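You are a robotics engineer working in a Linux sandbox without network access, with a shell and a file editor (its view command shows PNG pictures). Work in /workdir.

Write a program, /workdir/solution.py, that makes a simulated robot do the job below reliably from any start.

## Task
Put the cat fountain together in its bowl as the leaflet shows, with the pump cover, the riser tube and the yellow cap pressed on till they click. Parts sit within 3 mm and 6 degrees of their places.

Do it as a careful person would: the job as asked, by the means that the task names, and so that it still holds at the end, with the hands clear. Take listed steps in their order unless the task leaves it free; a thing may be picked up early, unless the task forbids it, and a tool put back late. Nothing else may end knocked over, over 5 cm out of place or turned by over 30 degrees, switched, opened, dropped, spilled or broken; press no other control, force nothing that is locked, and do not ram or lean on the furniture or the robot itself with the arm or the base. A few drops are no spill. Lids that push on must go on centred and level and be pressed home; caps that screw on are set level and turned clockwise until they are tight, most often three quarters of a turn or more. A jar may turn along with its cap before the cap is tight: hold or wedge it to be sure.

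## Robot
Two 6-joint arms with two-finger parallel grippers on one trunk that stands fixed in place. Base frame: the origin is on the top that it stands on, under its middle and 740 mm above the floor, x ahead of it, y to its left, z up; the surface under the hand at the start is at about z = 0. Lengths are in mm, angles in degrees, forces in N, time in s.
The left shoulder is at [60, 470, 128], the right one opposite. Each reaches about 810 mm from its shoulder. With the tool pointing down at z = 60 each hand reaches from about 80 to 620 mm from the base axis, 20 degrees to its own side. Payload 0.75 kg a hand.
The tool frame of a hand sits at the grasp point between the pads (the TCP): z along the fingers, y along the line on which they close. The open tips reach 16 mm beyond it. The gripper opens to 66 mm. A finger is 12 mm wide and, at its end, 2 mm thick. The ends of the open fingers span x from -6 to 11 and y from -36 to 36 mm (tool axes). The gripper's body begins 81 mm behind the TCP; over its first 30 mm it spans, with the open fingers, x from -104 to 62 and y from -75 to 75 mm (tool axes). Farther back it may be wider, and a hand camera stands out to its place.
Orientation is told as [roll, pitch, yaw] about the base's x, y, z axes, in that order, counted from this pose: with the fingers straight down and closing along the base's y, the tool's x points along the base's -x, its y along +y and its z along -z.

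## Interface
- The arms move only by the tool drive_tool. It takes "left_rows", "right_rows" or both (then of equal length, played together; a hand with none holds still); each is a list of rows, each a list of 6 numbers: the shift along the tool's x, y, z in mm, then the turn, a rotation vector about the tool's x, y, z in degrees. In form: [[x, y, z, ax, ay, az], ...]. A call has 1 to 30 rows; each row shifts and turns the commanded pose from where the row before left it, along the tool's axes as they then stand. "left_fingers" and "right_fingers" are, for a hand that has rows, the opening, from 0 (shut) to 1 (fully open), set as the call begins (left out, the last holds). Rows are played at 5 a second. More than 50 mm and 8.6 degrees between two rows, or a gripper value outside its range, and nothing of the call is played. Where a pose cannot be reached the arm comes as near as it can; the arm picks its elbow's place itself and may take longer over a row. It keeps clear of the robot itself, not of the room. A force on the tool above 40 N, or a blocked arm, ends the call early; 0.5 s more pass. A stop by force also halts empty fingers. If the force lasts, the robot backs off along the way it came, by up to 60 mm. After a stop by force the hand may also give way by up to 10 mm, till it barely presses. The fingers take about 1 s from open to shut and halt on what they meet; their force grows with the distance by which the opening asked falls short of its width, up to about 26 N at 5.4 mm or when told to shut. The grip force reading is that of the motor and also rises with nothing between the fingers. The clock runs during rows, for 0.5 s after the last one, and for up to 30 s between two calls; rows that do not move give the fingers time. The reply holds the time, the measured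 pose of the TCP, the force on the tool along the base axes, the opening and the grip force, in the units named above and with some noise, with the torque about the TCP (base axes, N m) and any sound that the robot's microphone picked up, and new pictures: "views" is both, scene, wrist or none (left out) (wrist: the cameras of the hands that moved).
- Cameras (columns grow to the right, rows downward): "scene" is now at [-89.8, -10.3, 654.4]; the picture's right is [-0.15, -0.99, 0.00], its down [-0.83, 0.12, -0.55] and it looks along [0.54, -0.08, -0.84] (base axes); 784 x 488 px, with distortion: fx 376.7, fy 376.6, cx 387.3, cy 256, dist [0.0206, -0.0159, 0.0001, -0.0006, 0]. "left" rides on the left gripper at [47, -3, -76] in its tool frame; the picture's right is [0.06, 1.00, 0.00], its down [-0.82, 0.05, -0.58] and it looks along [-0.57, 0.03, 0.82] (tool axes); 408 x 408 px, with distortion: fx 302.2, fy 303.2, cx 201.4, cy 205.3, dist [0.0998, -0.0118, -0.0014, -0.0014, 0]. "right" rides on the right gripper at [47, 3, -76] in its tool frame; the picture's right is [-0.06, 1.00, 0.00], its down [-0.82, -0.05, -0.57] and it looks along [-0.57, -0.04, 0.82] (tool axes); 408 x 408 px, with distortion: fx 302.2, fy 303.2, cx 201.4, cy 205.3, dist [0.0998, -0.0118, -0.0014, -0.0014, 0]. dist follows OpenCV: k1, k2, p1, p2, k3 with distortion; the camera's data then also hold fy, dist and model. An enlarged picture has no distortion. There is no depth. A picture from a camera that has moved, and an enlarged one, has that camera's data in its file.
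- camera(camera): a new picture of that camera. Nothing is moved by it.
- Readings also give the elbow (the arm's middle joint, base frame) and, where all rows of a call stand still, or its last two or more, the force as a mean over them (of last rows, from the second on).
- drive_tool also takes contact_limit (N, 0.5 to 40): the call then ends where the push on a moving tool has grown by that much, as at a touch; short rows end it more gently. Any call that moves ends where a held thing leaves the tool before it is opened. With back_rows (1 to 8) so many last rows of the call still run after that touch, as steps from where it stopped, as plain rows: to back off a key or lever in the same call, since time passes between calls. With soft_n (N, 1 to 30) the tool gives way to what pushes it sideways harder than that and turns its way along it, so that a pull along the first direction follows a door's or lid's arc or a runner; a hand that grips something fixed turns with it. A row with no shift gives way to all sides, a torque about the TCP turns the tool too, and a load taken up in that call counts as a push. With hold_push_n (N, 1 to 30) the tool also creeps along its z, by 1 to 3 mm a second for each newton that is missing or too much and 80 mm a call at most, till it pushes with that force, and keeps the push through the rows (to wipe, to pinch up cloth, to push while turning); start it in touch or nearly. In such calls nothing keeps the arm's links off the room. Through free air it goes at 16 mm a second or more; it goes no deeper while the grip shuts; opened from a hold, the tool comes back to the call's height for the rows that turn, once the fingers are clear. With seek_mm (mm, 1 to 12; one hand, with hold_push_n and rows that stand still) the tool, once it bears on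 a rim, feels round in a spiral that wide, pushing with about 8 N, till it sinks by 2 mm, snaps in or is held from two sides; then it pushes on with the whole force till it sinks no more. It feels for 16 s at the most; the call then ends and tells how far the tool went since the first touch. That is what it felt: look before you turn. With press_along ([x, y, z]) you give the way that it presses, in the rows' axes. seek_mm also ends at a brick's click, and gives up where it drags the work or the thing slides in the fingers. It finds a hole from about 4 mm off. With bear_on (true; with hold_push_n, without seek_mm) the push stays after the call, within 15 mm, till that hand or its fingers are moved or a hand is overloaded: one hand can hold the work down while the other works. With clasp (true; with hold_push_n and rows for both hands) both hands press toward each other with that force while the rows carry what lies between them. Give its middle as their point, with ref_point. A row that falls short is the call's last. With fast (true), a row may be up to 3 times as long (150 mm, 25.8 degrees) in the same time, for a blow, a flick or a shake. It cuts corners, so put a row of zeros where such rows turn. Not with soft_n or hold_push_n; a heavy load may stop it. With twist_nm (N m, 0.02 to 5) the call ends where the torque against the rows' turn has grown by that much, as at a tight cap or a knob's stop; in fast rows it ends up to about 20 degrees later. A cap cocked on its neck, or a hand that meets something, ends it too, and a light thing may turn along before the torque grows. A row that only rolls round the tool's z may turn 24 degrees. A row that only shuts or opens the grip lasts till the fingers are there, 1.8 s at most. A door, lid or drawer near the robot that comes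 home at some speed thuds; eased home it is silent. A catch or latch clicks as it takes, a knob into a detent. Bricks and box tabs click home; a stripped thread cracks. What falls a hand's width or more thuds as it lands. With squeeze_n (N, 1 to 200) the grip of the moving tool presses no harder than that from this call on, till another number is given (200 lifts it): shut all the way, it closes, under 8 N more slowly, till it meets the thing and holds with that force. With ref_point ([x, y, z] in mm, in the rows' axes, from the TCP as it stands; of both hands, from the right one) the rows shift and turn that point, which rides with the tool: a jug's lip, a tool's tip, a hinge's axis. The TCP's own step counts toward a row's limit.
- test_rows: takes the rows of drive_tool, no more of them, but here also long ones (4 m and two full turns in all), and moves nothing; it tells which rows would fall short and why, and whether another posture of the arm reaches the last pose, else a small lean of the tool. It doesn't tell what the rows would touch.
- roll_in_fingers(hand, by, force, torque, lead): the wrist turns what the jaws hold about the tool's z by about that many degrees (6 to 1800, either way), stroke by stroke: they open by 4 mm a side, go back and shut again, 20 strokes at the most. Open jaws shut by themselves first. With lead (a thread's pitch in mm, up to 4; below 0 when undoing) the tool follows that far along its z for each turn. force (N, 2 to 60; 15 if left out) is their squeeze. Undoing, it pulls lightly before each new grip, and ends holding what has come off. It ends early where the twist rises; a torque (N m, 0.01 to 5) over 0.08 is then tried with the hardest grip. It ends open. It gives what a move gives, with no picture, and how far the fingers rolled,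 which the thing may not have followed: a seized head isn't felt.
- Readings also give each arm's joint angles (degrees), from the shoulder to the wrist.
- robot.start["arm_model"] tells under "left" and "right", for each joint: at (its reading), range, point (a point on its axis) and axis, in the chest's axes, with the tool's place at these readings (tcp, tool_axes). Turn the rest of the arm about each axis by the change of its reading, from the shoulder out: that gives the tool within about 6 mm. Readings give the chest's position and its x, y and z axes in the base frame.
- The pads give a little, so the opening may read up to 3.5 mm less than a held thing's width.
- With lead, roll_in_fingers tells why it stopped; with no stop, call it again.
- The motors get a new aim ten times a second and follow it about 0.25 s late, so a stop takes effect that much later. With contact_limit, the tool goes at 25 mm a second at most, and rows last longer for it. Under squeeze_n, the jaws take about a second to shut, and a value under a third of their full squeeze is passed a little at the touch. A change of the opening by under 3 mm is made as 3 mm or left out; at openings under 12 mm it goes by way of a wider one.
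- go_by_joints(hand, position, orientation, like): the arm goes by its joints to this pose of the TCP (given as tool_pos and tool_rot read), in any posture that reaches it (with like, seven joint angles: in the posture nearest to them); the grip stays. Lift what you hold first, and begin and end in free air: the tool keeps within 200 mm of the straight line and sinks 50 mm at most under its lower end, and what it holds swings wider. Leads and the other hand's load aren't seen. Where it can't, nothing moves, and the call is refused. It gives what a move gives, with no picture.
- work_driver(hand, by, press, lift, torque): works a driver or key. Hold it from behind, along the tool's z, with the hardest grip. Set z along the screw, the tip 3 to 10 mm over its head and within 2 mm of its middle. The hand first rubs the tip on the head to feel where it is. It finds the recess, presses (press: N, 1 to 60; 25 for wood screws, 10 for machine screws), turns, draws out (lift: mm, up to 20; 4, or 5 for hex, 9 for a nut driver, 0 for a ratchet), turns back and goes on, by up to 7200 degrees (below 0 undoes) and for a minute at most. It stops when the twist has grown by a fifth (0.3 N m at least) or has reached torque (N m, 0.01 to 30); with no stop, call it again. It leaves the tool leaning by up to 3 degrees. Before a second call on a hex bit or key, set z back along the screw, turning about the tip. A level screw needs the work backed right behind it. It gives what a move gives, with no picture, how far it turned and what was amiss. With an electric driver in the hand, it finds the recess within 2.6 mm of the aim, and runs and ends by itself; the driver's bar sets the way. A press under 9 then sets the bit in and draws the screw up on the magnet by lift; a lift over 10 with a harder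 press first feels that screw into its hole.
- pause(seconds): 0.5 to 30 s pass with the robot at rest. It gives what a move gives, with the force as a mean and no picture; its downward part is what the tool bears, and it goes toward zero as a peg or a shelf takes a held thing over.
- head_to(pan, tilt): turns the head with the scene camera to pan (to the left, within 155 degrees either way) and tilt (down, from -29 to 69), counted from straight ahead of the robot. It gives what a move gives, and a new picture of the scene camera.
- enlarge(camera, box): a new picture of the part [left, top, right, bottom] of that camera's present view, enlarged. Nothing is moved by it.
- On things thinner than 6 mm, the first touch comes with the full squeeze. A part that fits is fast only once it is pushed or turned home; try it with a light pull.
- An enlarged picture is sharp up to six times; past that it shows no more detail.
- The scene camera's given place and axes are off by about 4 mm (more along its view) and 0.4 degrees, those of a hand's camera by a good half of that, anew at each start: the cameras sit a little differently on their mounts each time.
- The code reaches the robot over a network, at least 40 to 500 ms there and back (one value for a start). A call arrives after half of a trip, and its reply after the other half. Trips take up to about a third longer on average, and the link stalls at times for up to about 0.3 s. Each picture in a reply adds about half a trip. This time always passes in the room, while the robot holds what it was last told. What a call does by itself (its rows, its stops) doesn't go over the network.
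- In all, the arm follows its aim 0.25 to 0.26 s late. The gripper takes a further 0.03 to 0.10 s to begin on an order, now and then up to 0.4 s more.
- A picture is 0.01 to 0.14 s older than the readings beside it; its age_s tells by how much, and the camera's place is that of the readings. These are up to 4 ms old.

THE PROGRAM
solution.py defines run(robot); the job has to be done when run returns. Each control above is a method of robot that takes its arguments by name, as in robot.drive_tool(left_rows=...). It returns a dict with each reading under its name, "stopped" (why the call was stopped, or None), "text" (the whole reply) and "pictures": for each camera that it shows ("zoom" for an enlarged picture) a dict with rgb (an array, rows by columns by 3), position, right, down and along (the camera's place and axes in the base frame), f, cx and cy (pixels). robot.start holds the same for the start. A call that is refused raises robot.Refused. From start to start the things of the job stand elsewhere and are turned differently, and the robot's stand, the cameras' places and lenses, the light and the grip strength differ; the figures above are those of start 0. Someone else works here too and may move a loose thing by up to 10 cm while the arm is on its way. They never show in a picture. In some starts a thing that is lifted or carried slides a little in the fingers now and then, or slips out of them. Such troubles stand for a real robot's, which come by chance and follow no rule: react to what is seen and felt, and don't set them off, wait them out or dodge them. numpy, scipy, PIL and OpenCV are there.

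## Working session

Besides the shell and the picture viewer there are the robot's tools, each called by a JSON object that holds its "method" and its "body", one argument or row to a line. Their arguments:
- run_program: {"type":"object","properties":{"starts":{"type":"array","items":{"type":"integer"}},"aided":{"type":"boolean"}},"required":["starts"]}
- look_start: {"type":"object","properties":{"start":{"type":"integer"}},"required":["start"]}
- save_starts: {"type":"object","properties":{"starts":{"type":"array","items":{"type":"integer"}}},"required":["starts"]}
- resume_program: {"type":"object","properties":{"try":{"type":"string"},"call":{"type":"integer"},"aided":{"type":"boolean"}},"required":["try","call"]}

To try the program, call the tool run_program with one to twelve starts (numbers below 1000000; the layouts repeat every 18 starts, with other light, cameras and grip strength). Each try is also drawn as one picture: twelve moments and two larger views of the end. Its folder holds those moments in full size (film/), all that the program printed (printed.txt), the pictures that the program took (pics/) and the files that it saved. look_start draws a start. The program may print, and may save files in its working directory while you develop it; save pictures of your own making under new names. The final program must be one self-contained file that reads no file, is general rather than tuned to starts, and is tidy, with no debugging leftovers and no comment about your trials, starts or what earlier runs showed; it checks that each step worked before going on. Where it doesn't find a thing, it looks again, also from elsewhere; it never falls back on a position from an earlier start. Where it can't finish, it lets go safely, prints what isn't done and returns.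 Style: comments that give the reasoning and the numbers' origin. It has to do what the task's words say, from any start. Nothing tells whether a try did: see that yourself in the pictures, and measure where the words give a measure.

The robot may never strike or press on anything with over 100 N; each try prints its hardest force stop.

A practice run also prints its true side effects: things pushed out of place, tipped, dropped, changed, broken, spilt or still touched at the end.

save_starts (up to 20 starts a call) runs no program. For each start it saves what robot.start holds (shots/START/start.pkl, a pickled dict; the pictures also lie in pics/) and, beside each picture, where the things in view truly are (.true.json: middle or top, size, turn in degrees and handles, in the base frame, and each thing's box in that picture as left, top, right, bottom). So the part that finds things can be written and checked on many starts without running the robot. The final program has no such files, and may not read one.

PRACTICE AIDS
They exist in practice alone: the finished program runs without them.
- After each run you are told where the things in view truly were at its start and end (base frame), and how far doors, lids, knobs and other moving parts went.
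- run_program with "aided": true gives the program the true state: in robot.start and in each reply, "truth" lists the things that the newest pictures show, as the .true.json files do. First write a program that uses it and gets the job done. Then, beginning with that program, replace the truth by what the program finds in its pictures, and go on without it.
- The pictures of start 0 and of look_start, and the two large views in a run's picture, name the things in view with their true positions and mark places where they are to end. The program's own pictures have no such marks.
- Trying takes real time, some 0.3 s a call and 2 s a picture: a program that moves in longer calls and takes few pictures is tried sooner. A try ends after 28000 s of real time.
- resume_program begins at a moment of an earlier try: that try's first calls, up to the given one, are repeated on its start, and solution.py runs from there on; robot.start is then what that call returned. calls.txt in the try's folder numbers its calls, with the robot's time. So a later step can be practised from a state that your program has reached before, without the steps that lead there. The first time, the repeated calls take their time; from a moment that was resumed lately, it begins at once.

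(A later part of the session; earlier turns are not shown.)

View /workdir/pics/c98.png

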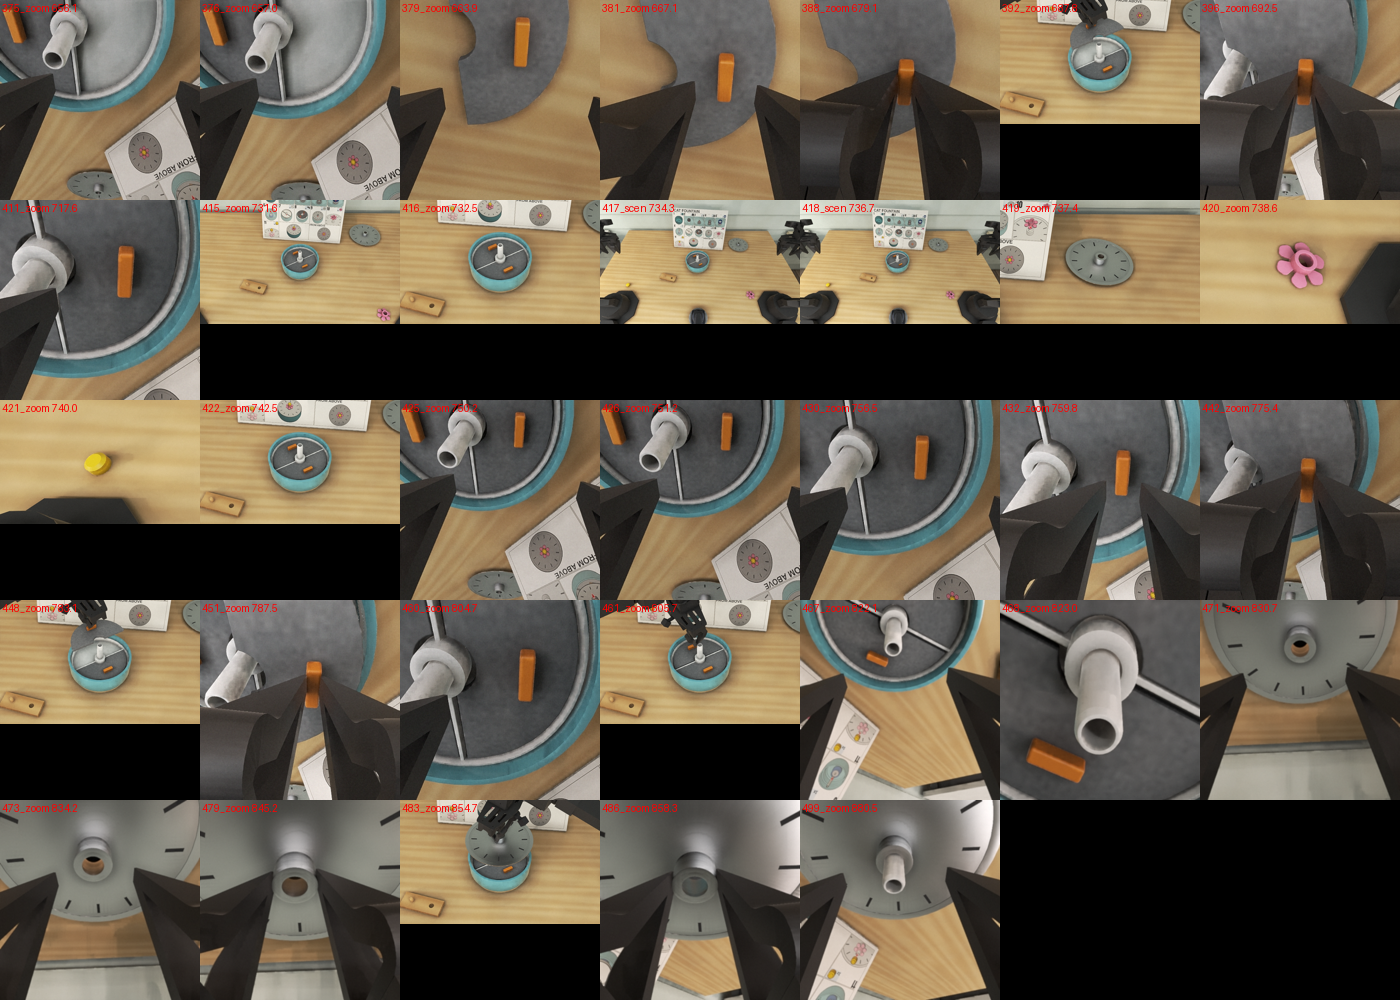

